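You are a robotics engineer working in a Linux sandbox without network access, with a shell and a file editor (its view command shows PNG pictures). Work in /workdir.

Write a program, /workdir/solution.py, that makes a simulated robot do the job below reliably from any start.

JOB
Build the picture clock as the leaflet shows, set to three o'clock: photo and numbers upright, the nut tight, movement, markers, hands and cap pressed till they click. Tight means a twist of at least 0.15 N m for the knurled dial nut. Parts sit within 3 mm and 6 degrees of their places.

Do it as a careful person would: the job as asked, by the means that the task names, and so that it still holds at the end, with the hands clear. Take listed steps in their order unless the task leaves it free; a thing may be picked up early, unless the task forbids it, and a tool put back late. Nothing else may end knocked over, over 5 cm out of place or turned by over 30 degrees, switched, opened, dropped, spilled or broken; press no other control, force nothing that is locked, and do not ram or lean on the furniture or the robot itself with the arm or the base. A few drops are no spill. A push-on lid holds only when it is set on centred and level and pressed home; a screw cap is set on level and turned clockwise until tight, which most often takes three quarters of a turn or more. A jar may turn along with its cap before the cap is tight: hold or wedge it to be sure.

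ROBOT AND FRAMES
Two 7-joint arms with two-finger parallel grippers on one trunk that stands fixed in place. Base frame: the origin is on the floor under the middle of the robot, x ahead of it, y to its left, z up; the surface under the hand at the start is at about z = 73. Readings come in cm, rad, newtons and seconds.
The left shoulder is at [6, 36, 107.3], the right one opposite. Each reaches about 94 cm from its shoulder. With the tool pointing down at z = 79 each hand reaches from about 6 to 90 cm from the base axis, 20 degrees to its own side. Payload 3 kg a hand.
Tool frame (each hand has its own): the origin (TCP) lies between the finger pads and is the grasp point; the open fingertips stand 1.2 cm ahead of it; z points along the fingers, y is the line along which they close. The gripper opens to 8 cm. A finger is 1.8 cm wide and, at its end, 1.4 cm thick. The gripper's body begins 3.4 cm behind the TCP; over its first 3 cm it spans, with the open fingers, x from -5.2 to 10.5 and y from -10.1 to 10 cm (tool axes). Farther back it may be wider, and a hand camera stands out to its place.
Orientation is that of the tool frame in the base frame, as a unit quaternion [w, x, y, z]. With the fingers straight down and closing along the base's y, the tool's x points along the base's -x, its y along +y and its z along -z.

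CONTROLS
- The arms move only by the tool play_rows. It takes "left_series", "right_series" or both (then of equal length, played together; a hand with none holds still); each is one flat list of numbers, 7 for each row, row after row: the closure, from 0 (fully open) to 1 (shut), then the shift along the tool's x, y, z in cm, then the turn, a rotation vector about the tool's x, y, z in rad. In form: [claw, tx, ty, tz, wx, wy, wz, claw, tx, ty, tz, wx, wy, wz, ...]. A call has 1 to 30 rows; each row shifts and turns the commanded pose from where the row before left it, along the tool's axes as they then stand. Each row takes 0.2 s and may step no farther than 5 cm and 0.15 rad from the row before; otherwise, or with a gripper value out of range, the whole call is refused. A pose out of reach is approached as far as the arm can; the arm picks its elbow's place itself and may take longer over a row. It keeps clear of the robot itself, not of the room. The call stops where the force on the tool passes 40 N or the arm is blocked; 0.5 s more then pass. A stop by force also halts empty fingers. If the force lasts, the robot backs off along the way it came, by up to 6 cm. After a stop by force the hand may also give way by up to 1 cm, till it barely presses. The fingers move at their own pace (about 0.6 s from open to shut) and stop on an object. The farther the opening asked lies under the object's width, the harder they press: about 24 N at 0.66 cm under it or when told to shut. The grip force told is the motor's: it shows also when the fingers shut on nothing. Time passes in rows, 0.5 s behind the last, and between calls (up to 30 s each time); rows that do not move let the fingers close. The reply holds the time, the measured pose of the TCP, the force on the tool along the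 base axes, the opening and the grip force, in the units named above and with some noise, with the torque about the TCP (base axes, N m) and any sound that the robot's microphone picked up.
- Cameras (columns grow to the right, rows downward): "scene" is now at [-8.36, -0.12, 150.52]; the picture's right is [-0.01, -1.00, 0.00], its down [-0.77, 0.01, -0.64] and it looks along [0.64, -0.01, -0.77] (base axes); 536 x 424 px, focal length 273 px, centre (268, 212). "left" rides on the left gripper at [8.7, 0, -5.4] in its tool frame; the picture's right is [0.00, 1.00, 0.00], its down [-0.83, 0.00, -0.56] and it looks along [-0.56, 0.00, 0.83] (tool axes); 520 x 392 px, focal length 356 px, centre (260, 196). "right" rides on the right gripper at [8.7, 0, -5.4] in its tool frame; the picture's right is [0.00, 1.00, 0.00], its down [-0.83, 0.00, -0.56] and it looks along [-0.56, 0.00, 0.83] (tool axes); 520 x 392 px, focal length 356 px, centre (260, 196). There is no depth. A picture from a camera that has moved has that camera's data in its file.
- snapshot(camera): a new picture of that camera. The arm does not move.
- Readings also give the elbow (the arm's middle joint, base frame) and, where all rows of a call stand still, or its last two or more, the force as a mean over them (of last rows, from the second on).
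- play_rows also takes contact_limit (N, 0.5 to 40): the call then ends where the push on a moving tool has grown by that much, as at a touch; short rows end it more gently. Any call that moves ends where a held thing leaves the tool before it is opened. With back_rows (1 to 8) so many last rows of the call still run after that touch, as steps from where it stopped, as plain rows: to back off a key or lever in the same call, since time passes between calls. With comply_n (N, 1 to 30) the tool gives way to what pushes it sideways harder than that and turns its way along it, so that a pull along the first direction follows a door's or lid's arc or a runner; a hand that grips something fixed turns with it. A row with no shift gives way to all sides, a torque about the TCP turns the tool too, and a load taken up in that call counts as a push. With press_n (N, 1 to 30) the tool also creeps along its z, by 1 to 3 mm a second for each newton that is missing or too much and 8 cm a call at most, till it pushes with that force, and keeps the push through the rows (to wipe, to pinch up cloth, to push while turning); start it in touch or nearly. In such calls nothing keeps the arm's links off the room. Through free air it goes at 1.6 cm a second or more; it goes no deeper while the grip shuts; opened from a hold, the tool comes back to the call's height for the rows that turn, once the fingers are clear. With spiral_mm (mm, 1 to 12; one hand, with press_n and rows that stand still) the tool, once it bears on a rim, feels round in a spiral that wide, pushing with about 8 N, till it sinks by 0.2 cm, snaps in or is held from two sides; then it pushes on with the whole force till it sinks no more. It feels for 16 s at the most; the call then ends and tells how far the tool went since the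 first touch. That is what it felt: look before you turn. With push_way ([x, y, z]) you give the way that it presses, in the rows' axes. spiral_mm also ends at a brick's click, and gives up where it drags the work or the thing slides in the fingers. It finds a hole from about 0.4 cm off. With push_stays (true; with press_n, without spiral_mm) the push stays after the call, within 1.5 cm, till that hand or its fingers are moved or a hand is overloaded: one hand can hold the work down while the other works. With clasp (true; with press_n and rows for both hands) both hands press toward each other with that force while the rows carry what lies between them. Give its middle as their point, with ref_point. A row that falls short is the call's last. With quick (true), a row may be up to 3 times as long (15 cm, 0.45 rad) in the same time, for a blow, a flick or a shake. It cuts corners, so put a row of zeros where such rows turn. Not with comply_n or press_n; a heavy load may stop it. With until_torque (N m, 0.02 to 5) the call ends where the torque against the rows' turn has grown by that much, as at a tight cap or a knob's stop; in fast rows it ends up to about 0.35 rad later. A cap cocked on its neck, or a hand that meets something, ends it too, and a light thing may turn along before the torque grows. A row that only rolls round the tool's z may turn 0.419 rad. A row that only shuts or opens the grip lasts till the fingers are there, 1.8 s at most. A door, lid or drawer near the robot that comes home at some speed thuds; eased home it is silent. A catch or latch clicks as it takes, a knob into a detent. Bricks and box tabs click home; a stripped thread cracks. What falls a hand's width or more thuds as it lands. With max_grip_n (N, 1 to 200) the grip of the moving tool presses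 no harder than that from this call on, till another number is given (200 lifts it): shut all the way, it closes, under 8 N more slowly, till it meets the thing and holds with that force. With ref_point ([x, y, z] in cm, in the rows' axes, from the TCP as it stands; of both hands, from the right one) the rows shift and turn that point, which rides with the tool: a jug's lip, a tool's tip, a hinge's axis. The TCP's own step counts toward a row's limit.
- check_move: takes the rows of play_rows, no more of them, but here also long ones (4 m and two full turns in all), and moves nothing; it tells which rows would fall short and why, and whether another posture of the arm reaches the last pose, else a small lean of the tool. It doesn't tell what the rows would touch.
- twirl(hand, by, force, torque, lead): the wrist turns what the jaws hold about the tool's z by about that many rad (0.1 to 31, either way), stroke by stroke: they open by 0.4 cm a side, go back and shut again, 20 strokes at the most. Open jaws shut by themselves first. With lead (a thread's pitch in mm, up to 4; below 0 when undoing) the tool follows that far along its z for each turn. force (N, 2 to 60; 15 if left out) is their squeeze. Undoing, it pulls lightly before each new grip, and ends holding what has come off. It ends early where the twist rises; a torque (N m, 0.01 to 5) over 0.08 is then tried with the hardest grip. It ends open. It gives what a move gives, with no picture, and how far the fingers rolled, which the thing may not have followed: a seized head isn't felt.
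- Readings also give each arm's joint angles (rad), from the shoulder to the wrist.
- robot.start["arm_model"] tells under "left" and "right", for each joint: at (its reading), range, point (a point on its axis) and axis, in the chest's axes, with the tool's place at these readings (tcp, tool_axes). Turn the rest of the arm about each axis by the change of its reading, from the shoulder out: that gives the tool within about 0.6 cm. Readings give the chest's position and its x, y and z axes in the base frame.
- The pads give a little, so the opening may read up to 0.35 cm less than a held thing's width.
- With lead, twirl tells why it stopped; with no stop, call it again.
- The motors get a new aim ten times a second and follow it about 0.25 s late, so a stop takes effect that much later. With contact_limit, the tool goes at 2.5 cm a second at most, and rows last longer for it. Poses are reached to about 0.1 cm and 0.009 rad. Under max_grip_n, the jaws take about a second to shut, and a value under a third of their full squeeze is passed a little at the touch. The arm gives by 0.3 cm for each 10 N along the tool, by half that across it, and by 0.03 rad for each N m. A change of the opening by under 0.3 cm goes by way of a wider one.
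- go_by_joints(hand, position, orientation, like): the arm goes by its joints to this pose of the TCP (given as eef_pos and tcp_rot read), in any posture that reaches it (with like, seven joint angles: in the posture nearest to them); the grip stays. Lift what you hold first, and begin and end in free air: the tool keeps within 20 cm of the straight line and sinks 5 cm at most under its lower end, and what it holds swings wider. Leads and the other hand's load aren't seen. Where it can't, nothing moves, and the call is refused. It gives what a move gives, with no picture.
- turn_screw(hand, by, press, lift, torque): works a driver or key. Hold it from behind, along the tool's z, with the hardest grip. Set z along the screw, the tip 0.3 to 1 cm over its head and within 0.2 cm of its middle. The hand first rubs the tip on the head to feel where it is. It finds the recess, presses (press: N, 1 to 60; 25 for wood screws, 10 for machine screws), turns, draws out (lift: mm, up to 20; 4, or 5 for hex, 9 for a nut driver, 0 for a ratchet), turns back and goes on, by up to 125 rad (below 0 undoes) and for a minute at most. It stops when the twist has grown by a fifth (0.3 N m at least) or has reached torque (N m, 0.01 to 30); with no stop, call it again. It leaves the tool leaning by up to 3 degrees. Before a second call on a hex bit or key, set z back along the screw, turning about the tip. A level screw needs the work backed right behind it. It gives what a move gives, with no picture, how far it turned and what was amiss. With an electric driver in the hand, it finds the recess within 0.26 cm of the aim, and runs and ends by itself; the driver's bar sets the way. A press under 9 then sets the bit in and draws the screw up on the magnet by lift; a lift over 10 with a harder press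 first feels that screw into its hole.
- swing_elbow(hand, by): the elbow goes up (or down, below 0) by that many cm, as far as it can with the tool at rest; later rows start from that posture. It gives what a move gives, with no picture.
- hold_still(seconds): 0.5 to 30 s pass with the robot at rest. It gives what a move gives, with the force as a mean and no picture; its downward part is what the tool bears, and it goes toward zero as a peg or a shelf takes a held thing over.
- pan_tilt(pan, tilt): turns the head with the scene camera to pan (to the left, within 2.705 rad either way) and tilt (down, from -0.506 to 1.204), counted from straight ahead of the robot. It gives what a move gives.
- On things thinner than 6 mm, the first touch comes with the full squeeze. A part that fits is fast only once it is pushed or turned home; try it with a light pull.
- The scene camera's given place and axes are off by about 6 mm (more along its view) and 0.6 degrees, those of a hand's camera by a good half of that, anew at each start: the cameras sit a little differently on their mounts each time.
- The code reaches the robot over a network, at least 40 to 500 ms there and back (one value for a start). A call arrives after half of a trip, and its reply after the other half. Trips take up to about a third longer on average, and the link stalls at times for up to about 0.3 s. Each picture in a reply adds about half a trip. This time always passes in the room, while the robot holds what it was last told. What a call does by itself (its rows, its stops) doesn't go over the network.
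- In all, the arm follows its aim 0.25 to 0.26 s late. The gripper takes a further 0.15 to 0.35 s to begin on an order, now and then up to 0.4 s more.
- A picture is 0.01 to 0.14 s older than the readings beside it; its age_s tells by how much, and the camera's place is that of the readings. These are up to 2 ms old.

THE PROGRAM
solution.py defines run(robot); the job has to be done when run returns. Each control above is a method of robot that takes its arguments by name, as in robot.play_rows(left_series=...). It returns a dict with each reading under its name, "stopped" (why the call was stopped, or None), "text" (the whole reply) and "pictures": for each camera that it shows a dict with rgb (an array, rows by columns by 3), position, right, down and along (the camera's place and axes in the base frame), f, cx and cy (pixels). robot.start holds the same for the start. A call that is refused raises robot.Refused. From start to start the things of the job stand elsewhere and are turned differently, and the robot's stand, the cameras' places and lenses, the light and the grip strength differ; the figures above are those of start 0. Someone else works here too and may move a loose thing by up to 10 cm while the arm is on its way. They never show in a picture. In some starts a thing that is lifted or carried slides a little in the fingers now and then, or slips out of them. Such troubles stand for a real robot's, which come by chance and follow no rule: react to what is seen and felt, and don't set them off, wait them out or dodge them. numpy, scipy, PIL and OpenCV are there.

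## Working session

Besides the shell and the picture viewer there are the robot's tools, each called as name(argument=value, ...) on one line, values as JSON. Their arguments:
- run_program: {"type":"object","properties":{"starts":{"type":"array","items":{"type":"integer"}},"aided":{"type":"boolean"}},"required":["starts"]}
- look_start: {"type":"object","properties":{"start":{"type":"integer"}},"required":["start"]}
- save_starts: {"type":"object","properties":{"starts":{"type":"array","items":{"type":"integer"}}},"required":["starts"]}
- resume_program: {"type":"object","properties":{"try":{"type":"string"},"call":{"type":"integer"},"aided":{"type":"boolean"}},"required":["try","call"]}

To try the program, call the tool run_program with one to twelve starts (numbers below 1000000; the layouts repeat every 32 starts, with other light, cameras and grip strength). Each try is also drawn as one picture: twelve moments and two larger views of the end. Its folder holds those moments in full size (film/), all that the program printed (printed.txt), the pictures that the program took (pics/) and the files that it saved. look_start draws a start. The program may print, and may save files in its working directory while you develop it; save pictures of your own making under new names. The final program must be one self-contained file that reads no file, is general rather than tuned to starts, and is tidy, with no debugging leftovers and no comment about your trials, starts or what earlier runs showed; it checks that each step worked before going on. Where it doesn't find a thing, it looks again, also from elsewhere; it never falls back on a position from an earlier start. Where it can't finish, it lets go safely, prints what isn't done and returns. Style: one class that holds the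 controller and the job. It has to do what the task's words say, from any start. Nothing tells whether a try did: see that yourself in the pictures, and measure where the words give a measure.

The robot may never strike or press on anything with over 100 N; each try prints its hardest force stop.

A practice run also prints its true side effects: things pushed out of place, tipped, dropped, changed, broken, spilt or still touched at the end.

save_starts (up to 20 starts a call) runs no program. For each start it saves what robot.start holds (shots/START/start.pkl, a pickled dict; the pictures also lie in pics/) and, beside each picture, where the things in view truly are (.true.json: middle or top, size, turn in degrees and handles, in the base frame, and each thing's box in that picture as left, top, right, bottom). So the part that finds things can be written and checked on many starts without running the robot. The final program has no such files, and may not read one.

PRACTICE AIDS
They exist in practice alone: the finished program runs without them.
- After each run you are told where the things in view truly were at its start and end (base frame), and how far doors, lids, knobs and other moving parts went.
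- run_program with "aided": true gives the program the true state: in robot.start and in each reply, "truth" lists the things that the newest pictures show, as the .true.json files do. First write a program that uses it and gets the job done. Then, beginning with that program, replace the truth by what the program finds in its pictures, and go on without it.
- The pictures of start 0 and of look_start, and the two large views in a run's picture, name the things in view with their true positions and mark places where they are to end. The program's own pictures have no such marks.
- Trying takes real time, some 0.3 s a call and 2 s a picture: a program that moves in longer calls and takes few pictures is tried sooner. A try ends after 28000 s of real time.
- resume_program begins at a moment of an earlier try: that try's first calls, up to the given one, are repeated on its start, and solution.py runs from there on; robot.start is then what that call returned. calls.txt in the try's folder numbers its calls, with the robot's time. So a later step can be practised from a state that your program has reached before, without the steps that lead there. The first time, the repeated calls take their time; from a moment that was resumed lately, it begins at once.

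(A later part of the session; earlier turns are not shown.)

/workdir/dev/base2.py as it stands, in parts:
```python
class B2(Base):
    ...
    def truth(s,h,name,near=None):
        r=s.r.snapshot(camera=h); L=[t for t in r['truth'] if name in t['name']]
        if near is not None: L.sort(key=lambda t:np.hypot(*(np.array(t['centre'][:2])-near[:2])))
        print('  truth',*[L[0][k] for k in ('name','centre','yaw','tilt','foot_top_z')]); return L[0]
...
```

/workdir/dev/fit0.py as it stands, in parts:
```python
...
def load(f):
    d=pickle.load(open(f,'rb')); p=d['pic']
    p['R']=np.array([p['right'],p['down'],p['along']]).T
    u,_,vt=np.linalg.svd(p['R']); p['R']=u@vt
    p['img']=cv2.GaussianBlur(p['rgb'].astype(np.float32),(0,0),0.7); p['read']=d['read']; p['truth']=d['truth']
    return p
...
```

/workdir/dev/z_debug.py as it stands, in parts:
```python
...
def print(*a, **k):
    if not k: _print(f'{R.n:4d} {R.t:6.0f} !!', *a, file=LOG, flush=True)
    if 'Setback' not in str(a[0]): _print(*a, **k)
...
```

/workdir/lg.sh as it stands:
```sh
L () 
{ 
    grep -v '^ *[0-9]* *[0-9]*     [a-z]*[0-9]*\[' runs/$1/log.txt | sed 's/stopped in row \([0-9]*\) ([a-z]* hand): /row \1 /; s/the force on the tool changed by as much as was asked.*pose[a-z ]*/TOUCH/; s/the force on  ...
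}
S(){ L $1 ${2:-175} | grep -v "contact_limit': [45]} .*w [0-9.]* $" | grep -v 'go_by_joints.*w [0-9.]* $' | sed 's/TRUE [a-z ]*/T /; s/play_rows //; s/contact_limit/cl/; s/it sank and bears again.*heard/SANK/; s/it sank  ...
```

run_program(starts=[46,128,129,130,132,133,137,138,141,143,145], aided=true)

```text
start 46: the program ran to its end; ended at 1576 s after 817 calls; force stops 0; side effects: none; picture: runs/029_start46/film.png
truly, at the start (base frame, cm): square clock case middle [64.4, -10.1, 74.8], turned -90.0 degrees; lake photo dial middle [61.0, -49.6, 73.7], turned 84.0 degrees; clock movement middle [73.9, -54.3, 76.1], turned -174.0 degrees; number twelve tile middle [41.3, -6.5, 73.8], turned -81.0 degrees; number three tile middle [78.2, 17.1, 73.8], turned -174.0 degrees; number six tile middle [44.2, -15.2, 73.8], turned 76.0 degrees; number nine tile middle [80.1, 23.2, 73.8], turned 94.0 degrees; round hour stud middle [66.8, 28.0, 73.7], turned -135.0 degrees; round hour stud middle [49.8, -9.4, 73.8], turned 33.0 degrees; round hour stud middle [73.6, 25.9, 73.8], turned 169.0 degrees; round hour stud middle [72.7, 12.5, 73.8], turned -17.0 degrees; short hour hand middle [92.8, -37.5, 73.4], turned -120.0 degrees; long minute hand middle [83.6, -39.5, 73.4], turned -131.0 degrees; domed center cap middle [66.9, -32.3, 73.6], turned 147.0 degrees; short candle middle [61.0, 29.5, 77.4], turned -90.0 degrees; short candle middle [70.0, 29.5, 77.4], turned -90.0 degrees
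truly, at the end (base frame, cm): square clock case middle [64.2, -10.3, 74.8], turned -90.0 degrees; lake photo dial middle [63.0, -10.4, 76.0], turned -90.0 degrees; clock movement middle [62.2, -10.3, 76.7], turned -90.0 degrees; knurled dial nut middle [62.9, -10.3, 77.1], turned 63.0 degrees; number twelve tile middle [70.7, -10.3, 76.7], turned -89.0 degrees; number three tile middle [62.9, -18.1, 76.7], turned -91.0 degrees; number six tile middle [55.1, -10.3, 76.7], turned -91.0 degrees; number nine tile middle [63.0, -2.5, 76.7], turned -90.0 degrees; round hour stud middle [58.5, -2.5, 76.7], turned -69.0 degrees; round hour stud middle [67.5, -2.5, 76.7], turned -89.0 degrees; round hour stud middle [70.7, -5.8, 76.7], turned 62.0 degrees; round hour stud middle [58.4, -18.1, 76.7], turned 19.0 degrees; round hour stud middle [55.1, -14.8, 76.7], turned -68.0 degrees; round hour stud middle [55.1, -5.8, 76.7], turned -167.0 degrees; round hour stud middle [70.7, -14.8, 76.7], turned 167.0 degrees; round hour stud middle [67.4, -18.1, 76.7], turned -121.0 degrees
The clock is built and set to three o'clock.

start 128: the program ran to its end; ended at 1250 s after 631 calls; force stops 0; side effects: none; picture: runs/029_start128/film.png
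truly, at the start (base frame, cm): square clock case middle [65.3, -3.7, 74.8], turned 97.0 degrees; lake photo dial middle [79.2, -43.1, 73.7], turned 27.0 degrees; clock movement middle [73.4, -24.0, 76.1], turned 45.0 degrees; knurled dial nut middle [52.1, -32.9, 73.4], turned 45.0 degrees; number twelve tile middle [76.4, 20.7, 73.8], turned 66.0 degrees; number three tile middle [47.8, 17.7, 73.8], turned 157.0 degrees; number six tile middle [49.8, 8.1, 73.8], turned -4.0 degrees; number nine tile middle [71.4, 23.8, 73.8], turned -58.0 degrees; round hour stud middle [45.3, 3.2, 73.8], turned -69.0 degrees; round hour stud middle [75.3, 11.2, 73.8], turned -85.0 degrees; round hour stud middle [80.1, 33.6, 73.8], turned -132.0 degrees; round hour stud middle [42.7, 19.6, 73.8], turned 0.0 degrees; round hour stud middle [82.3, 23.0, 73.8], turned -112.0 degrees; round hour stud middle [71.6, 10.5, 73.8], turned 77.0 degrees; round hour stud middle [46.7, 33.2, 73.8], turned 121.0 degrees; short hour hand middle [63.6, -27.4, 73.4], turned -112.0 degrees
truly, at the end (base frame, cm): square clock case middle [65.0, -3.9, 74.8], turned 97.0 degrees; lake photo dial middle [66.3, -3.7, 76.0], turned 97.0 degrees; clock movement middle [67.0, -3.6, 76.7], turned 96.0 degrees; knurled dial nut middle [66.3, -3.7, 77.1], turned 120.0 degrees; number twelve tile middle [58.5, -4.6, 76.7], turned 96.0 degrees; number three tile middle [65.4, 4.0, 76.7], turned 97.0 degrees; number six tile middle [74.0, -2.8, 76.7], turned 97.0 degrees; number nine tile middle [67.2, -11.5, 76.7], turned 97.0 degrees; round hour stud middle [74.5, -7.3, 76.7], turned -108.0 degrees; round hour stud middle [69.8, 4.6, 76.7], turned -88.0 degrees; round hour stud middle [73.5, 1.7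, 76.7], turned -141.0 degrees; round hour stud middle [59.0, -9.1, 76.7], turned -84.0 degrees; round hour stud middle [71.6, -10.9, 76.7], turned -169.0 degrees; round hour stud middle [62.7, -12.0, 76.7], turned 111.0 degrees; short hour hand middle [66.1, -2.1, 78.0], turned 96.0 degrees; long minute hand middle [63.6, -4.0, 78.9], turned 97.0 degrees
The clock is built and set to three o'clock.

start 129: the program ran to its end; ended at 1395 s after 756 calls; force stops 0; side effects: none; picture: runs/029_start129/film.png
truly, at the start (base frame, cm): square clock case middle [70.7, -13.1, 74.8], turned -91.0 degrees; lake photo dial middle [69.0, -31.5, 73.7], turned -92.0 degrees; clock movement middle [61.6, -44.7, 76.1], turned -75.0 degrees; knurled dial nut middle [79.8, -33.6, 73.4], turned 18.0 degrees; number twelve tile middle [46.9, 16.6, 73.8], turned -57.0 degrees; number three tile middle [54.7, 7.7, 73.8], turned -166.0 degrees; number six tile middle [51.4, -22.1, 73.8], turned -21.0 degrees; number nine tile middle [52.9, -12.5, 73.8], turned 106.0 degrees; round hour stud middle [64.9, 0.9, 73.8], turned 0.0 degrees; round hour stud middle [71.1, 28.2, 73.8], turned -78.0 degrees; round hour stud middle [79.0, 25.2, 73.8], turned 4.0 degrees; round hour stud middle [71.5, 26.6, 73.8], turned 146.0 degrees; round hour stud middle [61.2, 27.3, 73.8], turned 54.0 degrees; short hour hand middle [73.1, -55.9, 73.4], turned 8.0 degrees; long minute hand middle [76.0, -44.0, 73.4], turned -49.0 degrees; domed center cap middle [88.6, -48.4, 73.6], turned -141.0 degrees
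truly, at the end (base frame, cm): square clock case middle [69.7, -13.8, 74.8], turned -94.0 degrees; lake photo dial middle [68.4, -13.7, 76.0], turned -94.0 degrees; clock movement middle [67.8, -13.7, 76.7], turned -94.0 degrees; knurled dial nut middle [68.5, -13.7, 77.1], turned 15.0 degrees; number twelve tile middle [76.2, -14.2, 76.7], turned -94.0 degrees; number three tile middle [67.9, -21.5, 76.7], turned -93.0 degrees; number six tile middle [60.7, -13.2, 76.7], turned -94.0 degrees; number nine tile middle [69.0, -5.9, 76.7], turned -94.0 degrees; round hour stud middle [61.0, -8.7, 76.7], turned -15.0 degrees; round hour stud middle [76.5, -9.7, 76.7], turned 147.0 degrees; round hour stud middle [73.5, -6.2, 76.7], turned 123.0 degrees; round hour stud middle [60.4, -17.7, 76.7], turned -159.0 degrees; round hour stud middle [63.5, -21.2, 76.7], turned -135.0 degrees; round hour stud middle [75.9, -18.7, 76.7], turned 27.0 degrees; round hour stud middle [64.5, -5.6, 76.7], turned -74.0 degrees; round hour stud middle [72.4, -21.8, 76.7], turned -24.0 degrees
The clock is built and set to three o'clock.

start 130: the program ran to its end; ended at 1856 s after 1096 calls; force stops 0; side effects: none; picture: runs/029_start130/film.png
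truly, at the start (base frame, cm): square clock case middle [69.3, -3.0, 74.8], turned -90.0 degrees; lake photo dial middle [53.3, -22.9, 73.7], turned -71.0 degrees; clock movement middle [88.1, -40.5, 76.1], turned 3.0 degrees; knurled dial nut middle [78.3, -21.3, 73.4], turned 69.0 degrees; number twelve tile middle [65.4, 9.8, 73.9], turned 26.0 degrees; number three tile middle [41.9, 10.1, 73.8], turned 24.0 degrees; number six tile middle [47.8, 16.5, 73.8], turned 150.0 degrees; number nine tile middle [79.7, 16.2, 73.8], turned 164.0 degrees; round hour stud middle [78.1, 23.6, 73.8], turned 159.0 degrees; round hour stud middle [55.8, 32.5, 73.8], turned 1.0 degrees; round hour stud middle [77.2, 12.1, 73.8], turned 170.0 degrees; round hour stud middle [71.4, 36.5, 73.8], turned -99.0 degrees; round hour stud middle [87.8, 30.1, 73.8], turned 105.0 degrees; short hour hand middle [73.9, -31.1, 73.4], turned -56.0 degrees; long minute hand middle [62.5, -36.7, 73.4], turned -106.0 degrees; domed center cap middle [73.4, -18.4, 73.6], turned -176.0 degrees
truly, at the end (base frame, cm): square clock case middle [68.7, -3.0, 74.8], turned -90.0 degrees; lake photo dial middle [67.4, -2.9, 76.0], turned -90.0 degrees; clock movement middle [66.7, -3.0, 76.7], turned -90.0 degrees; knurled dial nut middle [67.4, -3.0, 77.1], turned 75.0 degrees; number twelve tile middle [75.2, -3.0, 76.7], turned -90.0 degrees; number three tile middle [67.4, -10.8, 76.7], turned -90.0 degrees; number six tile middle [59.6, -3.0, 76.7], turned -90.0 degrees; number nine tile middle [67.4, 4.8, 76.7], turned -90.0 degrees; round hour stud middle [75.2, -7.5, 76.7], turned 73.0 degrees; round hour stud middle [59.6, 1.5, 76.7], turned -106.0 degrees; round hour stud middle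 [59.6, -7.5, 76.7], turned 68.0 degrees; round hour stud middle [75.2, 1.5, 76.7], turned -140.0 degrees; round hour stud middle [62.9, -10.8, 76.7], turned -51.0 degrees; round hour stud middle [71.9, -10.8, 76.7], turned -98.0 degrees; round hour stud middle [62.9, 4.8, 76.7], turned -113.0 degrees; round hour stud middle [71.9, 4.8, 76.7], turned 90.0 degrees
The clock is built and set to three o'clock.

start 132: the program ran to its end; ended at 1827 s after 794 calls; force stops 0; side effects: none; picture: runs/029_start132/film.png
truly, at the start (base frame, cm): square clock case middle [64.6, -2.7, 74.8], turned -89.0 degrees; lake photo dial middle [46.6, -23.6, 73.7], turned -19.0 degrees; clock movement middle [46.1, -45.9, 76.1], turned -30.0 degrees; knurled dial nut middle [60.1, -20.8, 73.4], turned -115.0 degrees; number twelve tile middle [47.0, 18.6, 73.8], turned 53.0 degrees; number three tile middle [41.9, 1.9, 73.8], turned 1.0 degrees; number six tile middle [38.2, 12.8, 73.8], turned 58.0 degrees; number nine tile middle [36.4, 6.7, 73.8], turned -45.0 degrees; round hour stud middle [74.8, 18.3, 73.8], turned -142.0 degrees; round hour stud middle [65.4, 41.1, 73.8], turned 107.0 degrees; round hour stud middle [75.8, 38.8, 73.8], turned 61.0 degrees; round hour stud middle [74.9, 26.9, 73.8], turned -131.0 degrees; round hour stud middle [74.9, 13.5, 73.8], turned 165.0 degrees; short hour hand middle [64.6, -44.4, 73.4], turned -30.0 degrees; long minute hand middle [87.7, -28.5, 73.4], turned -172.0 degrees; domed center cap middle [69.9, -33.4, 73.6], turned -146.0 degrees
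truly, at the end (base frame, cm): square clock case middle [64.0, -2.9, 74.8], turned -88.0 degrees; lake photo dial middle [62.8, -3.0, 76.0], turned -88.0 degrees; clock movement middle [62.0, -3.0, 76.7], turned -88.0 degrees; knurled dial nut middle [62.7, -3.0, 77.1], turned -91.0 degrees; number twelve tile middle [70.5, -2.7, 76.7], turned -88.0 degrees; number three tile middle [63.0, -10.8, 76.7], turned -88.0 degrees; number six tile middle [54.9, -3.2, 76.7], turned -88.0 degrees; number nine tile middle [62.5, 4.8, 76.7], turned -88.0 degrees; round hour stud middle [67.0, 5.0, 76.7], turned 16.0 degrees; round hour stud middle [67.5, -10.6, 76.7], turned 123.0 degrees; round hour stud middle [70.7, -7.2, 76.7], turned -159.0 degrees; round hour stud middle [55.1, -7.7, 76.7], turned 16.0 degrees; round hour stud middle [58.0, 4.7, 76.7], turned 92.0 degrees; round hour stud middle [58.5, -10.9, 76.7], turned -116.0 degrees; round hour stud middle [70.4, 1.8, 76.7], turned 154.0 degrees; short hour hand middle [62.8, -4.6, 78.0], turned -88.0 degrees
The clock is built and set to three o'clock.

start 133: the program ran to its end; ended at 1409 s after 718 calls; force stops 0; side effects: none; picture: runs/029_start133/film.png
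truly, at the start (base frame, cm): square clock case middle [43.3, -8.5, 74.8], turned 105.0 degrees; lake photo dial middle [72.4, -8.5, 73.7], turned 25.0 degrees; clock movement middle [85.8, -45.5, 76.1], turned 27.0 degrees; knurled dial nut middle [54.3, -26.4, 73.4], turned -17.0 degrees; number twelve tile middle [80.3, 10.7, 73.8], turned -21.0 degrees; number three tile middle [80.1, 34.4, 73.8], turned 100.0 degrees; number six tile middle [89.7, 11.6, 73.8], turned -36.0 degrees; number nine tile middle [83.6, 17.0, 73.8], turned -36.0 degrees; round hour stud middle [53.8, 28.0, 73.8], turned 67.0 degrees; round hour stud middle [85.7, 26.1, 73.8], turned -100.0 degrees; round hour stud middle [69.1, 1.7, 73.8], turned -149.0 degrees; round hour stud middle [49.5, 16.3, 73.8], turned -74.0 degrees; round hour stud middle [78.4, 1.8, 73.8], turned 96.0 degrees; round hour stud middle [62.1, -0.1, 73.8], turned 9.0 degrees; round hour stud middle [61.6, -9.8, 73.8], turned 96.0 degrees; short hour hand middle [77.8, -37.7, 73.4], turned 165.0 degrees
truly, at the end (base frame, cm): square clock case middle [43.1, -8.6, 74.8], turned 102.0 degrees; lake photo dial middle [44.4, -8.3, 76.0], turned 102.0 degrees; clock movement middle [45.1, -8.1, 76.7], turned 103.0 degrees; knurled dial nut middle [44.4, -8.3, 77.1], turned 53.0 degrees; number twelve tile middle [36.8, -10.0, 76.7], turned 102.0 degrees; number three tile middle [42.7, -0.7, 76.7], turned 102.0 degrees; number six tile middle [52.0, -6.6, 76.7], turned 98.0 degrees; number nine tile middle [46.1, -15.9, 76.7], turned 103.0 degrees; round hour stud middle [38.3, -1.6, 76.7], turned 32.0 degrees; round hour stud middle [51.1, -2.2, 76.7], turned -94.0 degrees; round hour stud middle [53.0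, -11.0, 76.7], turned -16.0 degrees; round hour stud middle [37.8, -14.4, 76.7], turned -160.0 degrees; round hour stud middle [35.8, -5.6, 76.7], turned 80.0 degrees; round hour stud middle [50.5, -14.9, 76.7], turned -137.0 degrees; round hour stud middle [41.7, -16.9, 76.7], turned 110.0 degrees; short hour hand middle [44.0, -6.7, 78.0], turned 103.0 degrees
The clock is built and set to three o'clock.

start 137: the program ran to its end; ended at 1168 s after 621 calls; force stops 0; side effects: none; picture: runs/029_start137/film.png
truly, at the start (base frame, cm): square clock case middle [69.3, -13.0, 74.8], turned -90.0 degrees; lake photo dial middle [71.6, -54.8, 73.7], turned -33.0 degrees; clock movement middle [59.0, -49.8, 76.1], turned 6.0 degrees; knurled dial nut middle [74.4, -42.9, 73.4], turned 48.0 degrees; number twelve tile middle [54.3, 23.2, 73.8], turned -157.0 degrees; number three tile middle [79.1, 5.2, 73.8], turned -153.0 degrees; number six tile middle [81.4, 0.0, 73.8], turned 174.0 degrees; number nine tile middle [49.1, -14.1, 73.8], turned -89.0 degrees; round hour stud middle [83.2, 26.4, 73.8], turned 22.0 degrees; round hour stud middle [65.0, 25.9, 73.8], turned -165.0 degrees; round hour stud middle [81.3, 18.8, 73.8], turned 27.0 degrees; round hour stud middle [48.3, -6.4, 73.8], turned 159.0 degrees; round hour stud middle [52.5, -18.0, 73.8], turned 180.0 degrees; round hour stud middle [73.4, -0.3, 73.8], turned -79.0 degrees; short hour hand middle [91.6, -36.6, 73.4], turned 18.0 degrees; long minute hand middle [54.0, -28.3, 73.4], turned -139.0 degrees
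truly, at the end (base frame, cm): square clock case middle [68.8, -13.2, 74.8], turned -91.0 degrees; lake photo dial middle [67.5, -13.2, 76.0], turned -91.0 degrees; clock movement middle [66.9, -13.1, 76.7], turned -91.0 degrees; knurled dial nut middle [67.6, -13.1, 77.1], turned 62.0 degrees; number twelve tile middle [75.4, -13.2, 76.7], turned -91.0 degrees; number three tile middle [67.5, -20.9, 76.7], turned -90.0 degrees; number six tile middle [59.8, -13.1, 76.7], turned -92.0 degrees; number nine tile middle [67.6, -5.3, 76.7], turned -90.0 degrees; round hour stud middle [59.7, -17.6, 76.7], turned 37.0 degrees; round hour stud middle [75.4, -8.7, 76.7], turned 105.0 degrees; round hour stud middle [59.8, -8.6, 76.7], turned 114.0 degrees; round hour stud middle [72.1, -5.4, 76.7], turned 12.0 degrees; round hour stud middle [63.0, -20.9, 76.7], turned 141.0 degrees; round hour stud middle [72.0, -21.0, 76.7], turned 60.0 degrees; round hour stud middle [75.3, -17.7, 76.7], turned -77.0 degrees; round hour stud middle [63.1, -5.3, 76.7], turned -169.0 degrees
The clock is built and set to three o'clock.

start 138: the program ran to its end; ended at 1342 s after 789 calls; force stops 0; side effects: none; picture: runs/029_start138/film.png
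truly, at the start (base frame, cm): square clock case middle [64.3, 7.0, 74.8], turned -90.0 degrees; lake photo dial middle [67.9, -14.1, 73.7], turned 162.0 degrees; clock movement middle [48.3, -21.0, 76.1], turned -30.0 degrees; knurled dial nut middle [37.9, -24.1, 73.4], turned 104.0 degrees; number twelve tile middle [84.6, 31.4, 73.8], turned -20.0 degrees; number three tile middle [60.7, 20.1, 73.9], turned 163.0 degrees; number six tile middle [44.5, 5.2, 73.8], turned 39.0 degrees; number nine tile middle [74.6, 45.4, 73.8], turned 179.0 degrees; round hour stud middle [82.6, 36.6, 73.8], turned 15.0 degrees; round hour stud middle [72.3, 23.5, 73.8], turned 53.0 degrees; round hour stud middle [54.2, 18.4, 73.8], turned 143.0 degrees; round hour stud middle [75.8, 31.7, 73.8], turned 31.0 degrees; short hour hand middle [72.5, -33.1, 73.4], turned 56.0 degrees; long minute hand middle [61.5, -28.2, 73.4], turned 68.0 degrees; domed center cap middle [54.8, -10.0, 73.6], turned -45.0 degrees; short candle middle [61.0, 49.5, 77.4], turned -90.0 degrees
truly, at the end (base frame, cm): square clock case middle [64.3, 7.1, 74.8], turned -91.0 degrees; lake photo dial middle [63.0, 7.0, 76.0], turned -91.0 degrees; clock movement middle [62.3, 7.1, 76.7], turned -92.0 degrees; knurled dial nut middle [63.0, 7.1, 77.1], turned 121.0 degrees; number twelve tile middle [70.8, 6.9, 76.7], turned -92.0 degrees; number three tile middle [62.8, -0.7, 76.7], turned -92.0 degrees; number six tile middle [55.2, 7.3, 76.7], turned -92.0 degrees; number nine tile middle [63.2, 14.9, 76.7], turned -92.0 degrees; round hour stud middle [70.7, 2.4, 76.7], turned -30.0 degrees; round hour stud middle [70.9, 11.4, 76.7], turned 142.0 degrees; round hour stud middle [67.7, 14.8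, 76.7], turned 12.0 degrees; round hour stud middle [67.3, -0.8, 76.7], turned 18.0 degrees; candle cup middle [52.0, 49.5, 74.7], turned -90.0 degrees; short candle middle [61.0, 49.5, 77.4], turned -90.0 degrees; marker rack middle [61.0, 32.5, 73.8], turned -90.0 degrees; round foot middle [52.0, 57.5, 73.9], turned -90.0 degrees
The clock is built and set to three o'clock.

start 141: the program ran to its end; ended at 1458 s after 725 calls; force stops 0; side effects: none; picture: runs/029_start141/film.png
truly, at the start (base frame, cm): square clock case middle [69.3, -18.0, 74.8], turned -90.0 degrees; lake photo dial middle [62.9, -40.6, 73.7], turned -84.0 degrees; clock movement middle [73.7, -56.1, 76.1], turned -113.0 degrees; knurled dial nut middle [53.1, -32.0, 73.4], turned -76.0 degrees; number twelve tile middle [85.9, 4.5, 73.8], turned 140.0 degrees; number three tile middle [41.7, -1.7, 73.8], turned 7.0 degrees; number six tile middle [80.8, -5.1, 73.8], turned 108.0 degrees; number nine tile middle [51.9, -23.7, 73.8], turned -40.0 degrees; round hour stud middle [80.9, -0.5, 73.8], turned 36.0 degrees; round hour stud middle [52.0, -11.2, 73.8], turned -74.0 degrees; short hour hand middle [59.4, -53.3, 73.4], turned -176.0 degrees; long minute hand middle [78.9, -41.4, 73.4], turned 89.0 degrees; domed center cap middle [53.0, -43.8, 73.6], turned -167.0 degrees; drip pan middle [57.0, 49.5, 73.5], turned -90.0 degrees; finial foot middle [57.0, 40.5, 73.9], turned -90.0 degrees; three-rod base middle [70.0, 61.5, 82.0], turned -90.0 degrees
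truly, at the end (base frame, cm): square clock case middle [69.1, -18.4, 74.8], turned -89.0 degrees; lake photo dial middle [67.8, -18.5, 76.0], turned -89.0 degrees; knurled dial nut middle [67.8, -18.4, 77.1], turned -54.0 degrees; number twelve tile middle [75.6, -18.4, 76.7], turned -89.0 degrees; number three tile middle [67.9, -26.2, 76.7], turned -90.0 degrees; number six tile middle [60.0, -18.5, 76.7], turned -90.0 degrees; number nine tile middle [67.7, -10.6, 76.7], turned -86.0 degrees; round hour stud middle [75.6, -13.9, 76.7], turned 66.0 degrees; round hour stud middle [60.1, -23.0, 76.7], turned -36.0 degrees; round hour stud middle [60.0, -14.0, 76.7], turned -150.0 degrees; round hour stud middle [72.4, -26.2, 76.7], turned 128.0 degrees; round hour stud middle [72.2, -10.6, 76.7], turned 37.0 degrees; round hour stud middle [75.7, -22.8, 76.7], turned -109.0 degrees; round hour stud middle [63.2, -10.7, 76.7], turned 50.0 degrees; round hour stud middle [63.4, -26.3, 76.7], turned -73.0 degrees; short hour hand middle [67.8, -20.1, 78.0], turned -89.0 degrees
The clock is built and set to three o'clock.

start 143: the program ran to its end; ended at 1301 s after 680 calls; force stops 0; side effects: none; picture: runs/029_start143/film.png
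truly, at the start (base frame, cm): square clock case middle [70.3, -22.1, 74.8], turned -89.0 degrees; lake photo dial middle [66.6, -43.8, 73.7], turned -166.0 degrees; clock movement middle [73.6, -59.8, 76.1], turned -87.0 degrees; knurled dial nut middle [77.2, -47.9, 73.4], turned -115.0 degrees; number twelve tile middle [53.8, 5.9, 73.8], turned -44.0 degrees; number three tile middle [75.9, 12.4, 73.8], turned -30.0 degrees; number six tile middle [77.7, -3.6, 73.8], turned -12.0 degrees; number nine tile middle [48.1, 3.0, 73.8], turned 118.0 degrees; round hour stud middle [53.2, -13.8, 73.8], turned -51.0 degrees; round hour stud middle [81.9, 13.7, 73.8], turned 116.0 degrees; round hour stud middle [53.3, -19.2, 73.8], turned -163.0 degrees; round hour stud middle [86.6, 5.7, 73.8], turned -17.0 degrees; round hour stud middle [81.3, 0.9, 73.8], turned 0.0 degrees; round hour stud middle [46.6, -9.4, 73.8], turned 107.0 degrees; round hour stud middle [53.1, -8.7, 73.8], turned 54.0 degrees; short hour hand middle [53.4, -33.0, 73.4], turned -128.0 degrees
truly, at the end (base frame, cm): square clock case middle [69.8, -22.8, 74.8], turned -92.0 degrees; lake photo dial middle [68.5, -22.8, 76.0], turned -92.0 degrees; clock movement middle [67.8, -22.8, 76.7], turned -92.0 degrees; knurled dial nut middle [68.5, -22.8, 77.1], turned -93.0 degrees; number twelve tile middle [76.3, -23.0, 76.7], turned -91.0 degrees; number three tile middle [68.3, -30.6, 76.7], turned -92.0 degrees; number six tile middle [60.7, -22.5, 76.7], turned -92.0 degrees; number nine tile middle [68.7, -15.0, 76.7], turned -92.0 degrees; round hour stud middle [60.6, -27.0, 76.7], turned -22.0 degrees; round hour stud middle [64.2, -14.9, 76.7], turned 98.0 degrees; round hour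 stud middle [63.8, -30.4, 76.7], turned -150.0 degrees; round hour stud middle [76.4, -18.5, 76.7], turned -64.0 degrees; round hour stud middle [60.8, -18.1, 76.7], turned 166.0 degrees; round hour stud middle [76.2, -27.5, 76.7], turned 42.0 degrees; round hour stud middle [72.8, -30.7, 76.7], turned 45.0 degrees; round hour stud middle [73.2, -15.1, 76.7], turned 55.0 degrees
The clock is built and set to three o'clock.

start 145: the program ran to its end; ended at 1665 s after 886 calls; force stops 0; side effects: none; picture: runs/029_start145/film.png
truly, at the start (base frame, cm): square clock case middle [65.0, -2.2, 74.8], turned -90.0 degrees; lake photo dial middle [36.6, -10.9, 73.7], turned -100.0 degrees; clock movement middle [35.2, -31.3, 76.1], turned 73.0 degrees; knurled dial nut middle [63.3, -17.1, 73.4], turned 72.0 degrees; number twelve tile middle [47.6, 1.6, 73.8], turned 72.0 degrees; number three tile middle [68.3, 10.3, 73.9], turned 81.0 degrees; number six tile middle [41.4, 0.9, 73.8], turned -162.0 degrees; number nine tile middle [49.9, 28.7, 73.8], turned 98.0 degrees; round hour stud middle [73.4, 19.4, 73.8], turned -56.0 degrees; round hour stud middle [65.1, 36.6, 73.8], turned 159.0 degrees; round hour stud middle [47.9, -10.7, 73.8], turned -50.0 degrees; round hour stud middle [43.8, 25.9, 73.8], turned -152.0 degrees; round hour stud middle [73.5, 26.8, 73.8], turned 56.0 degrees; round hour stud middle [80.8, 28.5, 73.8], turned -34.0 degrees; round hour stud middle [74.4, 15.7, 73.8], turned -139.0 degrees; short hour hand middle [91.7, -27.7, 73.4], turned -89.0 degrees
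truly, at the end (base frame, cm): square clock case middle [64.6, -2.3, 74.8], turned -91.0 degrees; lake photo dial middle [63.3, -2.3, 76.0], turned -91.0 degrees; clock movement middle [62.6, -2.3, 76.7], turned -91.0 degrees; knurled dial nut middle [63.3, -2.3, 77.1], turned 91.0 degrees; number twelve tile middle [71.1, -2.5, 76.7], turned -92.0 degrees; number three tile middle [63.2, -10.1, 76.7], turned -91.0 degrees; number six tile middle [55.5, -2.2, 76.7], turned -91.0 degrees; number nine tile middle [63.4, 5.5, 76.7], turned -91.0 degrees; round hour stud middle [58.7, -10.0, 76.7], turned -175.0 degrees; round hour stud middle [67.6, -10.2, 76.7], turned 99.0 degrees; round hour stud middle [67.9, 5.4, 76.7], turned -66.0 degrees; round hour stud middle [58.9, 5.5, 76.7], turned -123.0 degrees; round hour stud middle [55.6, 2.3, 76.7], turned -17.0 degrees; round hour stud middle [55.4, -6.7, 76.7], turned -19.0 degrees; round hour stud middle [71.2, 2.0, 76.7], turned -5.0 degrees; round hour stud middle [71.0, -7.0, 76.7], turned 160.0 degrees
The clock is built and set to three o'clock.
```

```bash
cd /workdir; cat > dev/judge.py <<'E'
import sys,glob,pickle,numpy as np
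np.set_printoptions(precision=2,suppress=True,legacy='1.25')
W=lambda a:(a+180)%360-180
SEAT={'twelve':(0,7.8,76.66),'three':(7.8,0,76.66),'six':(0,-7.8,76.66),'nine':(-7.8,0,76.66),'photo':(0,0,76),'movement':(0,-.7,76.7),'dial nut':(0,0,77.1),'hour hand':(1.65,0,78),'minute':(0,2.65,78.9),'center cap':(0,0,79.85)}
for d in sorted(sum((glob.glob(f'/workdir/runs/{a}*') for a in sys.argv[1:]),[])):
    f=open(d+'/truth.pkl','rb'); last={}; studs={}; case=None
    while True:
        try: n,ts=pickle.load(f)
        except EOFError: break
        case=next((t for t in ts if 'clock case' in t['name']),case)
        if not case: continue
        y=np.radians(case['yaw']); R=np.array([[np.cos(y),-np.sin(y)],[np.sin(y),np.cos(y)]]); o=np.array(case['centre'][:2])-R@(0,1.3)
        for t in ts:
            l=(np.array(t['centre'][:2])-o)@R
            for k,s in SEAT.items():
                if k in t['name']: last[k]=(np.linalg.norm(l-s[:2]),t['centre'][2]-s[2],0 if k in('dial nut','center cap') else W(t['yaw']-case['yaw']),t['tilt'])
            if 'stud' in t['name'] and abs(np.abs(l).max()-7.8)<.5 and abs(np.abs(l).min()-4.5)<.5: studs[tuple(np.round(l/3))]=t['centre'][2]
    bad={k:np.array(v) for k,v in last.items() if v[0]>.25 or abs(v[1])>.12 or abs(v[2])>2.5 or v[3]>2}
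    print(d[14:],len(last),'studs',len(studs),max(studs.values(),default=0),bad)
E
python dev/judge.py 028 029; for r in runs/029*; do echo "== $r"; grep "Setback\|SURVEY\|END\|Gave\|ROOM\|OFF\|ROUGH\|REFUSED" $r/log.txt | cut -c1-200; done
```

```text
028_start104 10 studs 15 76.7 {'hour hand': array([0.18, 6.3 , 0.  , 1.  ]), 'minute': array([ 36.95,  -5.5 , -32.  ,   0.  ]), 'center cap': array([18.28, -6.25,  0.  ,  0.  ])}
028_start43 10 studs 16 81.5 {}
028_start46 10 studs 17 81.5 {'three': array([84.71,  5.34,  1.  ,  0.  ]), 'hour hand': array([ 39.45,  -4.6 , -29.  ,   0.  ]), 'minute': array([ 34.33,  -5.5 , -40.  ,   0.  ]), 'center cap': array([22.32, -6.25,  0.  ,  0.  ])}
028_start54 10 studs 15 78.2 {'center cap': array([0.07, 4.65, 0.  , 0.  ])}
028_start61 10 studs 16 78.1 {'center cap': array([0.47, 4.75, 0.  , 0.  ])}
028_start67 10 studs 16 81.5 {'minute': array([0.15, 5.4 , 0.  , 1.  ]), 'center cap': array([0.2 , 4.65, 0.  , 0.  ])}
028_start88 10 studs 17 81.4 {'center cap': array([0.25, 4.55, 0.  , 0.  ])}
028_start94 10 studs 14 76.7 {'center cap': array([0.16, 4.35, 0.  , 0.  ])}
029_start128 10 studs 14 78.0 {'center cap': array([0.04, 4.55, 0.  , 0.  ])}
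029_start129 10 studs 15 78.1 {'hour hand': array([ 0.51,  0.  , 14.  ,  0.  ]), 'minute': array([  1.38,   0.  , -31.  ,   0.  ]), 'center cap': array([0.35, 4.65, 0.  , 0.  ])}
029_start130 10 studs 12 78.3 {'center cap': array([0.14, 4.45, 0.  , 0.  ])}
029_start132 10 studs 17 81.5 {'minute': array([ 34.02,  -5.5 , -84.  ,   0.  ]), 'center cap': array([31.29, -6.25,  0.  ,  0.  ])}
029_start133 10 studs 15 77.3 {'six': array([ 0.11,  0.04, -4.  ,  0.  ]), 'minute': array([27.38, -5.5 , 82.  ,  0.  ]), 'center cap': array([39.95, -6.25,  0.  ,  0.  ])}
029_start137 10 studs 16 77.2 {'minute': array([ 0.58,  5.5 , -8.  ,  2.  ]), 'center cap': array([0.2 , 4.65, 0.  , 0.  ])}
029_start138 10 studs 16 77.3 {'center cap': array([0.08, 4.65, 0.  , 0.  ])}
029_start141 10 studs 13 81.5 {'nine': array([0.04, 0.04, 3.  , 0.  ]), 'hour hand': array([0.1, 6.1, 0. , 0. ]), 'minute': array([ 0.13,  5.2 , -1.  ,  1.  ]), 'center cap': array([0.08, 4.45, 0.  , 0.  ])}
029_start143 10 studs 15 78.1 {'center cap': array([0.32, 4.55, 0.  , 0.  ])}
029_start145 10 studs 17 81.4 {'minute': array([0.28, 5.4 , 0.  , 0.  ]), 'center cap': array([0.18, 4.45, 0.  , 0.  ])}
029_start46 10 studs 17 81.3 {'center cap': array([0.1 , 4.65, 0.  , 1.  ])}
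== runs/029_start128
   0      0 SURVEY
 631   1250 END 267 MB real 1238 cpu 121
== runs/029_start129
   0      0 SURVEY
 658   1242 !! Setback: the hand can't reach the seat with the part as it is held
 756   1394 END 267 MB real 1440 cpu 156
== runs/029_start130
   0      0 SURVEY
  76    122 !! Setback: the part is not where it was
  86    153   choose movement[96.98 -36.38 73.00 h102.2 l0.0] m0.50 right ROOM DRAG  aside cost 4.7 open 8.0 [95.06 -40.13 80.85 y149 p46] -> [87.33 -38.06 80.85 y149 p46]
 144    243 SURVEY
 220    372   choose movement[97.30 -36.47 73.00 h13.0 l0.0] m0.75 right ROOM DRAG  aside cost 7.0 open 8.0 [94.86 -41.05 80.85 y149 p46] -> [87.13 -38.98 80.85 y149 p46]
 773   1340 SURVEY
 874   1513 SURVEY
1096   1856 END 270 MB real 1853 cpu 346
== runs/029_start132
   0      0 SURVEY
 492   1206   choose candle[61.00 39.47 73.00 h0.0 l0.0] m0.64 left ROOM   aside cost 2.2 open 3.4 [61.00 39.47 80.00 y-45 p-0] -> [58.46 36.93 80.00 y-45 p-0]
 512   1270 SURVEY
 568   1401   choose candle[70.02 39.50 73.00 h0.0 l0.0] m0.64 left ROOM   aside cost 6.2 open 3.4 [70.02 39.50 80.00 y-60 p-0] -> [72.56 42.04 80.00 y-60 p-0]
 588   1434 SURVEY
 677   1595 !! Setback: the hand can't reach the seat with the part as it is held
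 718   1672   choose minute[68.33 -1.91 75.70 h-178.4 l0.0] m0.47 left ROOM  OFF ROUGH cost 4.9 open 6.0 [70.18 -1.46 77.05 y-88 p-0] -> [40.13 1.82 74.35 y-28 p-0]
 720   1676 !! Setback: the part is not where it was
 728   1687   choose minute[68.40 -1.61 75.70 h-179.5 l0.0] m0.40 left ROOM  OFF ROUGH cost 6.6 open 6.0 [70.25 -1.39 77.33 y-89 p-29] -> [40.34 1.72 74.63 y-29 p-29]
 730   1700 !! Setback: the part is not where it was
 794   1827 END 265 MB real 2142 cpu 632
== runs/029_start133
   0      0 SURVEY
 621   1235 !! Setback: the hand can't reach the seat with the part as it is held
 718   1409 END 266 MB real 1359 cpu 131
== runs/029_start137
   0      0 SURVEY
 621   1168 END 267 MB real 1210 cpu 120
== runs/029_start138
   0      0 SURVEY
 106    163 !! Setback: the part is not where it was
 338    678 SURVEY
 385    752   choose hour[68.91 11.49 75.70 h-89.5 l0.0] m0.42 left ROOM  OFF ROUGH cost 4.8 open 6.0 [70.77 11.10 77.05 y-90 p-0] -> [39.26 5.61 74.35 y-90 p-0]
 387    756 !! Setback: the part is not where it was
 789   1342 END 266 MB real 1487 cpu 208
== runs/029_start141
   0      0 SURVEY
 103    196 !! Setback: the part is not where it was
 283    661 !! Setback: the arm fell short
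 287    667 !! Setback: the arm fell short
 291    672 !! Setback: the arm fell short
 295    678 !! Setback: the arm fell short
 299    684 !! Setback: the arm fell short
 303    690 !! Setback: the arm fell short
 318    721 !! Setback: the part is not where it was
 532   1108 !! Setback: the part slipped out of the fingers
 533   1109 !! Setback: the arm was stopped: stopped in row 1 (left hand): the held thing left the tool; the commanded pose is now the measured one
 725   1458 END 265 MB real 1380 cpu 150
== runs/029_start143
   0      0 SURVEY
 239    562   choose tile3[75.97 12.34 73.00 h-30.0 l0.0] m0.68 left    ROUGH cost 5.8 open 4.0 [76.39 12.76 75.28 y-135 p-0] -> [44.58 5.96 75.28 y-165 p-0]
 271    625 !! Setback: the part is not where it was
 590   1146 !! Setback: the hand can't reach the seat with the part as it is held
 680   1301 END 267 MB real 1299 cpu 133
== runs/029_start145
   0      0 SURVEY
 294    638 SURVEY
 341    714   choose tile3[67.70 10.43 73.44 h82.0 l48.7] m0.58 left    ROUGH cost 14.5 open 4.0 [68.52 10.12 74.35 y-98 p0] -> [40.73 -6.07 74.35 y-158 p0]
 430    886   choose minute[69.16 -8.18 75.70 h-1.3 l0.0] m0.37 left ROOM  OFF ROUGH cost 5.7 open 8.0 [70.43 -8.52 77.20 y-114 p11] -> [40.74 -6.27 74.50 y-174 p11]
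 432    890 !! Setback: the part is not where it was
 659   1282 SURVEY
 886   1665 END 289 MB real 1905 cpu 467
== runs/029_start46
   0      0 SURVEY
 213    499 !! Setback: the part is not where it was
 597   1134   choose stud[66.51 28.76 73.34 h-62.5 l63.0] m0.65 left    ROUGH cost 20.4 open 3.0 [66.81 27.04 74.65 y-100 p37] -> [40.30 -1.73 74.65 y-100 p37]
 686   1317   choose hour[93.61 -36.05 73.00 h-121.0 l0.0] m0.63 right ROOM DRAG  aside cost 10.2 open 8.0 [92.17 -43.64 74.70 y-173 p46] -> [86.52 -49.29 74.70 y-173 p46]
 720   1413 !! Setback: the hand can't reach the seat with the part as it is held
 817   1576 END 266 MB real 1576 cpu 210
```

```bash
cd /workdir; . lg.sh; S 029_start129 | grep -v "go_by_joints\|fits \|calib" | awk '($1>=640)' | cut -c1-200
```

```text
 640   1209   case [68.39 -13.62 h-93.8 l0.0] d[-0.03  0.    0.  ] r agr 0.88
 640   1209   verify stud 8 d[0.01 0.02 0.09] r[-0.18  0.09 -0.  ] 0.67 T [64.4, -5.5, 76.7] y-75.0 t0
 640   1209 STEP hour hand real 1276 cpu 137
 644   1218   choose hour[71.51 -56.20 h8.4 l0.0] m0.65 right    final cost 0.9 open 3.0 [71.51 -56.20 74.40 y158 p-0] -> [68.39 -13.62 79.00 y56 p-0]
 648   1227   inspect True hour[71.46 -56.14 h8.1 l0.0] m0.70 d[-0.05  0.05  0.  ] r[ 0.    0.   -0.29] T [73.1, -55.9, 73.4] y8.0 t0
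 656   1237   picked w 1.65 elbow [33.14, -46.85, 122.16] [-0.422, 0.852, 0.138, 1.613, -0.157, 0.691, -2.969]
 658   1242   hold d[-0.02  0.04  0.06] r[-0.03  0.69  0.65] agr 0.37->0.69 mid [ 68.27 -15.15  84.25] [68.40 -13.50 83.82 h-94.6 l1.0] T [68.3, -15.2, 84.3
 658   1242   case [68.30 -13.59 h-93.8 l0.0] d[-0.09  0.03  0.  ] r agr 0.73
 658   1242 !! Setback: the hand can't reach the seat with the part as it is held
 658   1242 FREE
 659   1244   lay [44.00 0.00 h-94.6 l0.0]
 661   1247   hold d[-0.01 -0.01  0.03] r[ 0.04  0.27 -0.63] agr 0.62->0.68 mid [43.87 -1.74 75.74] [43.97 -0.09 75.34 h-93.8 l0.3] T [43.8, -1.9, 75.8] y-9
 665   1253     {'cl': 2} pos [44.06, -0.03, 74.44] F [-0.2, 0.6, -0.6] w 1.65 row 10 TOUCH
 668   1257 STEP hour hand real 1314 cpu 141
 669   1257   choose hour[44.07 0.03 h-94.7 l0.0] m0.70 right    final cost 0.0 open 3.0 [44.07 0.03 74.40 y85 p-0] -> [68.30 -13.59 79.00 y86 p-0]
 673   1264   inspect True hour[43.99 -0.12 h-94.7 l0.0] m0.85 d[-0.08 -0.16  0.  ] r[0.   0.   0.04] T [43.9, -1.7, 73.4] y-94.0 t0
 681   1275   picked w 1.69 elbow [22.4, -20.46, 131.17] [0.754, 0.508, 0.003, 2.293, -0.019, 0.335, -0.712]
 683   1278   hold d[0.01 0.02 0.01] r[ 0.    0.03 -1.9 ] agr 0.44->0.53 mid [ 68.55 -15.07  84.18] [68.61 -13.42 83.78 h-91.9 l0.0] T [68.4, -13.6, 77.1] 
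 683   1278   case [68.33 -13.49 h-93.9 l0.0] d[0.04 0.1  0.  ] r[ 0 agr 0.72
 686   1282   hold d[ 0.05 -0.01 -0.03] r[-0.   -0.28  0.43] agr 0.48->0.50 mid [ 68.18 -15.2   80.9 ] [68.31 -13.55 80.50 h-94.4 l0.2] T [68.4, -13.6, 77.
 686   1282   case [68.32 -13.58 h-93.9 l0.0] d[-0.01 -0.09  0.  ] r agr 0.86
 688   1286     {'cl': 3} pos [68.41, -13.56, 79.74] F [-0.5, -0.9, 1.3] w 1.68 row 11 TOUCH
 689   1289     {'press_n': 12, 'spiral_mm': 2.5} pos [68.33, -13.65, 78.89] F [1.6, -0.3, 0.3] w 1.68 row 3 SANK
 689   1289   home True [0.09 -0.01 4.59 h0.0 l0.3] seat [0.00 0.00 4.60 h0.0 l0.0]
 692   1292   case [68.28 -13.52 h-93.9 l0.0] d[-0.04  0.06  0.  ] r agr 0.75
 692   1292   verify hour hand d[ 0.01 -0.01 -0.2 ] r[ 0.12  0.05 -0.44] 0.44 T [68.4, -13.6, 77.1] y15.0 t0
 692   1292 STEP minute hand real 1348 cpu 145
 693   1292   choose minute[73.98 -45.76 h-48.5 l0.0] m0.63 right    final cost 0.8 open 3.0 [73.98 -45.76 74.40 y176 p-0] -> [68.28 -13.52 79.90 y131 p-0]
 697   1302   inspect True minute[73.97 -45.72 h-48.9 l0.0] m0.87 d[-0.01  0.04  0.  ] r[ 0.    0.   -0.41] T [76.0, -44.0, 73.4] y-49.0 t0
 706   1314   picked w 1.67 elbow [34.52, -43.24, 121.6] [-0.295, 0.86, 0.175, 1.595, -0.215, 0.709, -3.084]
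 708   1318   hold d[0.3  0.01 0.02] r[ 0.   -0.04  0.28] agr 0.17->0.36 mid [ 70.89 -13.88  84.05] [68.24 -13.72 83.65 h-93.6 l0.1] T [68.4, -13.6, 77.1] 
 708   1318   case [68.27 -13.63 h-93.8 l0.0] d[-0.   -0.11  0.  ] r agr 0.88
 712   1322   hold d[-0.24  0.   -0.01] r[-0.01  0.07 -1.23] agr 0.29->0.36 mid [ 70.77 -13.53  80.92] [68.12 -13.40 80.51 h-92.8 l0.1] T [68.4, -13.6, 77.
 712   1322   case [68.29 -13.61 h-93.8 l0.0] d[0.02 0.02 0.  ] r[0. agr 0.90
 714   1325     {'cl': 3} pos [68.31, -13.57, 81.62] F [-0.4, 0.6, 0.1] w 1.67 row 3 TOUCH
 715   1329     {'press_n': 12, 'spiral_mm': 2.5} pos [68.22, -13.44, 80.29] F [-0.6, 0.2, 1.9] w 1.67 row 3 SANK
 716   1330     {'cl': 3} pos [68.22, -13.44, 80.3] F [0.1, 0.2, 1.6] w 1.67 row 2 TOUCH
 717   1337     {'press_n': 12, 'spiral_mm': 2.5} pos [68.33, -13.57, 80.27] F [0.0, -0.7, 0.2] w 1.67 row 3 SANK
 717   1337   home True [0.01 0.09 5.91 h0.2 l0.8] seat [0.00 0.00 5.50 h0.0 l0.0]
 720   1340   case [68.41 -13.74 h-93.8 l0.0] d[ 0.12 -0.13  0.  ] r agr 0.91
 720   1340   verify minute hand d[ 0.01  0.   -0.08] r[-0.02  0.05  2.12] 0.36 T [68.5, -13.7, 77.1] y15.0 t0
 720   1340 STEP cap real 1395 cpu 150
 721   1340   choose cap[87.92 -48.49 73.80 h41.6 l90.0] m0.42 right    aside cost 14.3 open 2.8 [87.92 -48.49 74.63 y42 p-28] -> [44.00 0.00 74.63 y42 p-28]
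 725   1350   inspect False cap[88.51 -48.35 h-8.7 l0.0] m0.67 d[ 0.59  0.15 -0.8 ] r[ 26.19 -88.62 -39.32] T [88.6, -48.4, 73.6] y-141.0 t0
 726   1352 STEP cap real 1404 cpu 152
 727   1352   choose cap[88.51 -48.35 h-8.7 l0.0] m0.67 right    final cost 2.2 open 2.8 [88.51 -48.35 74.66 y21 p-29] -> [68.41 -13.74 80.96 y26 p-29]
 731   1358   inspect True cap[88.52 -48.35 h-8.7 l0.0] m0.64 d[ 0.01 -0.    0.  ] r[0. 0. 0.] T [88.6, -48.4, 73.6] y-141.0 t0
 740   1370   picked w 1.46 elbow [38.22, -41.52, 110.74] [-0.161, 1.213, -0.003, 1.04, 0.536, 0.51, -0.948]
 742   1375   hold d[-0.05  0.03  0.02] r[ 0.02  0.07 -1.25] agr 0.64->0.75 mid [ 68.24 -13.93  84.49] [68.24 -13.94 83.94 h-2.6 l0.7] T [70.6, -15.2, 78.9
 742   1375   case [68.42 -13.67 h-93.6 l0.0] d[0.01 0.07 0.  ] r[0. agr 0.83
 746   1379   hold d[-0.04  0.01  0.  ] r[-0.01  0.09  0.29] agr 0.64->0.76 mid [ 68.58 -13.65  81.13] [68.58 -13.64 80.58 h-3.7 l0.5] T [70.6, -15.2, 78.9
 746   1379   case [68.41 -13.68 h-93.7 l0.0] d[-0.   -0.01  0.  ] r agr 0.89
 750   1384     {'cl': 3} pos [68.42, -13.76, 81.36] F [0.2, 0.4, 0.9] w 1.46 row 5 TOUCH
 751   1386     {'press_n': 12, 'spiral_mm': 2.5} pos [68.46, -13.71, 80.97] F [0.9, 0.0, -1.2] w 1.46 row 3 SANK
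 751   1386   home True [-0.03 0.06 6.31 h90.2 l0.6] seat [0.00 0.00 6.30 h0.0 l0.0]
 754   1389   case [68.42 -13.71 h-93.5 l0.0] d[ 0.01 -0.04  0.  ] r agr 0.84
 754   1389   verify cap d[-0.    0.01 -0.01] r[-0.07  0.02  0.  ] 0.7 T [68.8, -15.3, 78.0] y-80.0 t0
 754   1389 !! The clock is built and set to three o'clock.
 756   1394 END 267 MB real 1440 cpu 156
```

```bash
cd /workdir; ls runs/029_start129/film; n=$(ls runs/029_start129/pics/*.png | sed 's/.*\///' | sort -n | tail -1); echo $n; python -c "
import cv2,numpy as np
im=cv2.imread('runs/029_start129/pics/$n'); cv2.imwrite('v/a.png',np.uint8(255*(cv2.resize(im,None,fx=2,fy=2,interpolation=cv2.INTER_CUBIC)/255.)**.7))"
```

```text
00_0s.png
01_23s.png
02_92s.png
03_128s.png
04_180s.png
05_225s.png
06_473s.png
07_588s.png
08_814s.png
09_1005s.png
10_1308s.png
11_1395s.png
804_right.png
```

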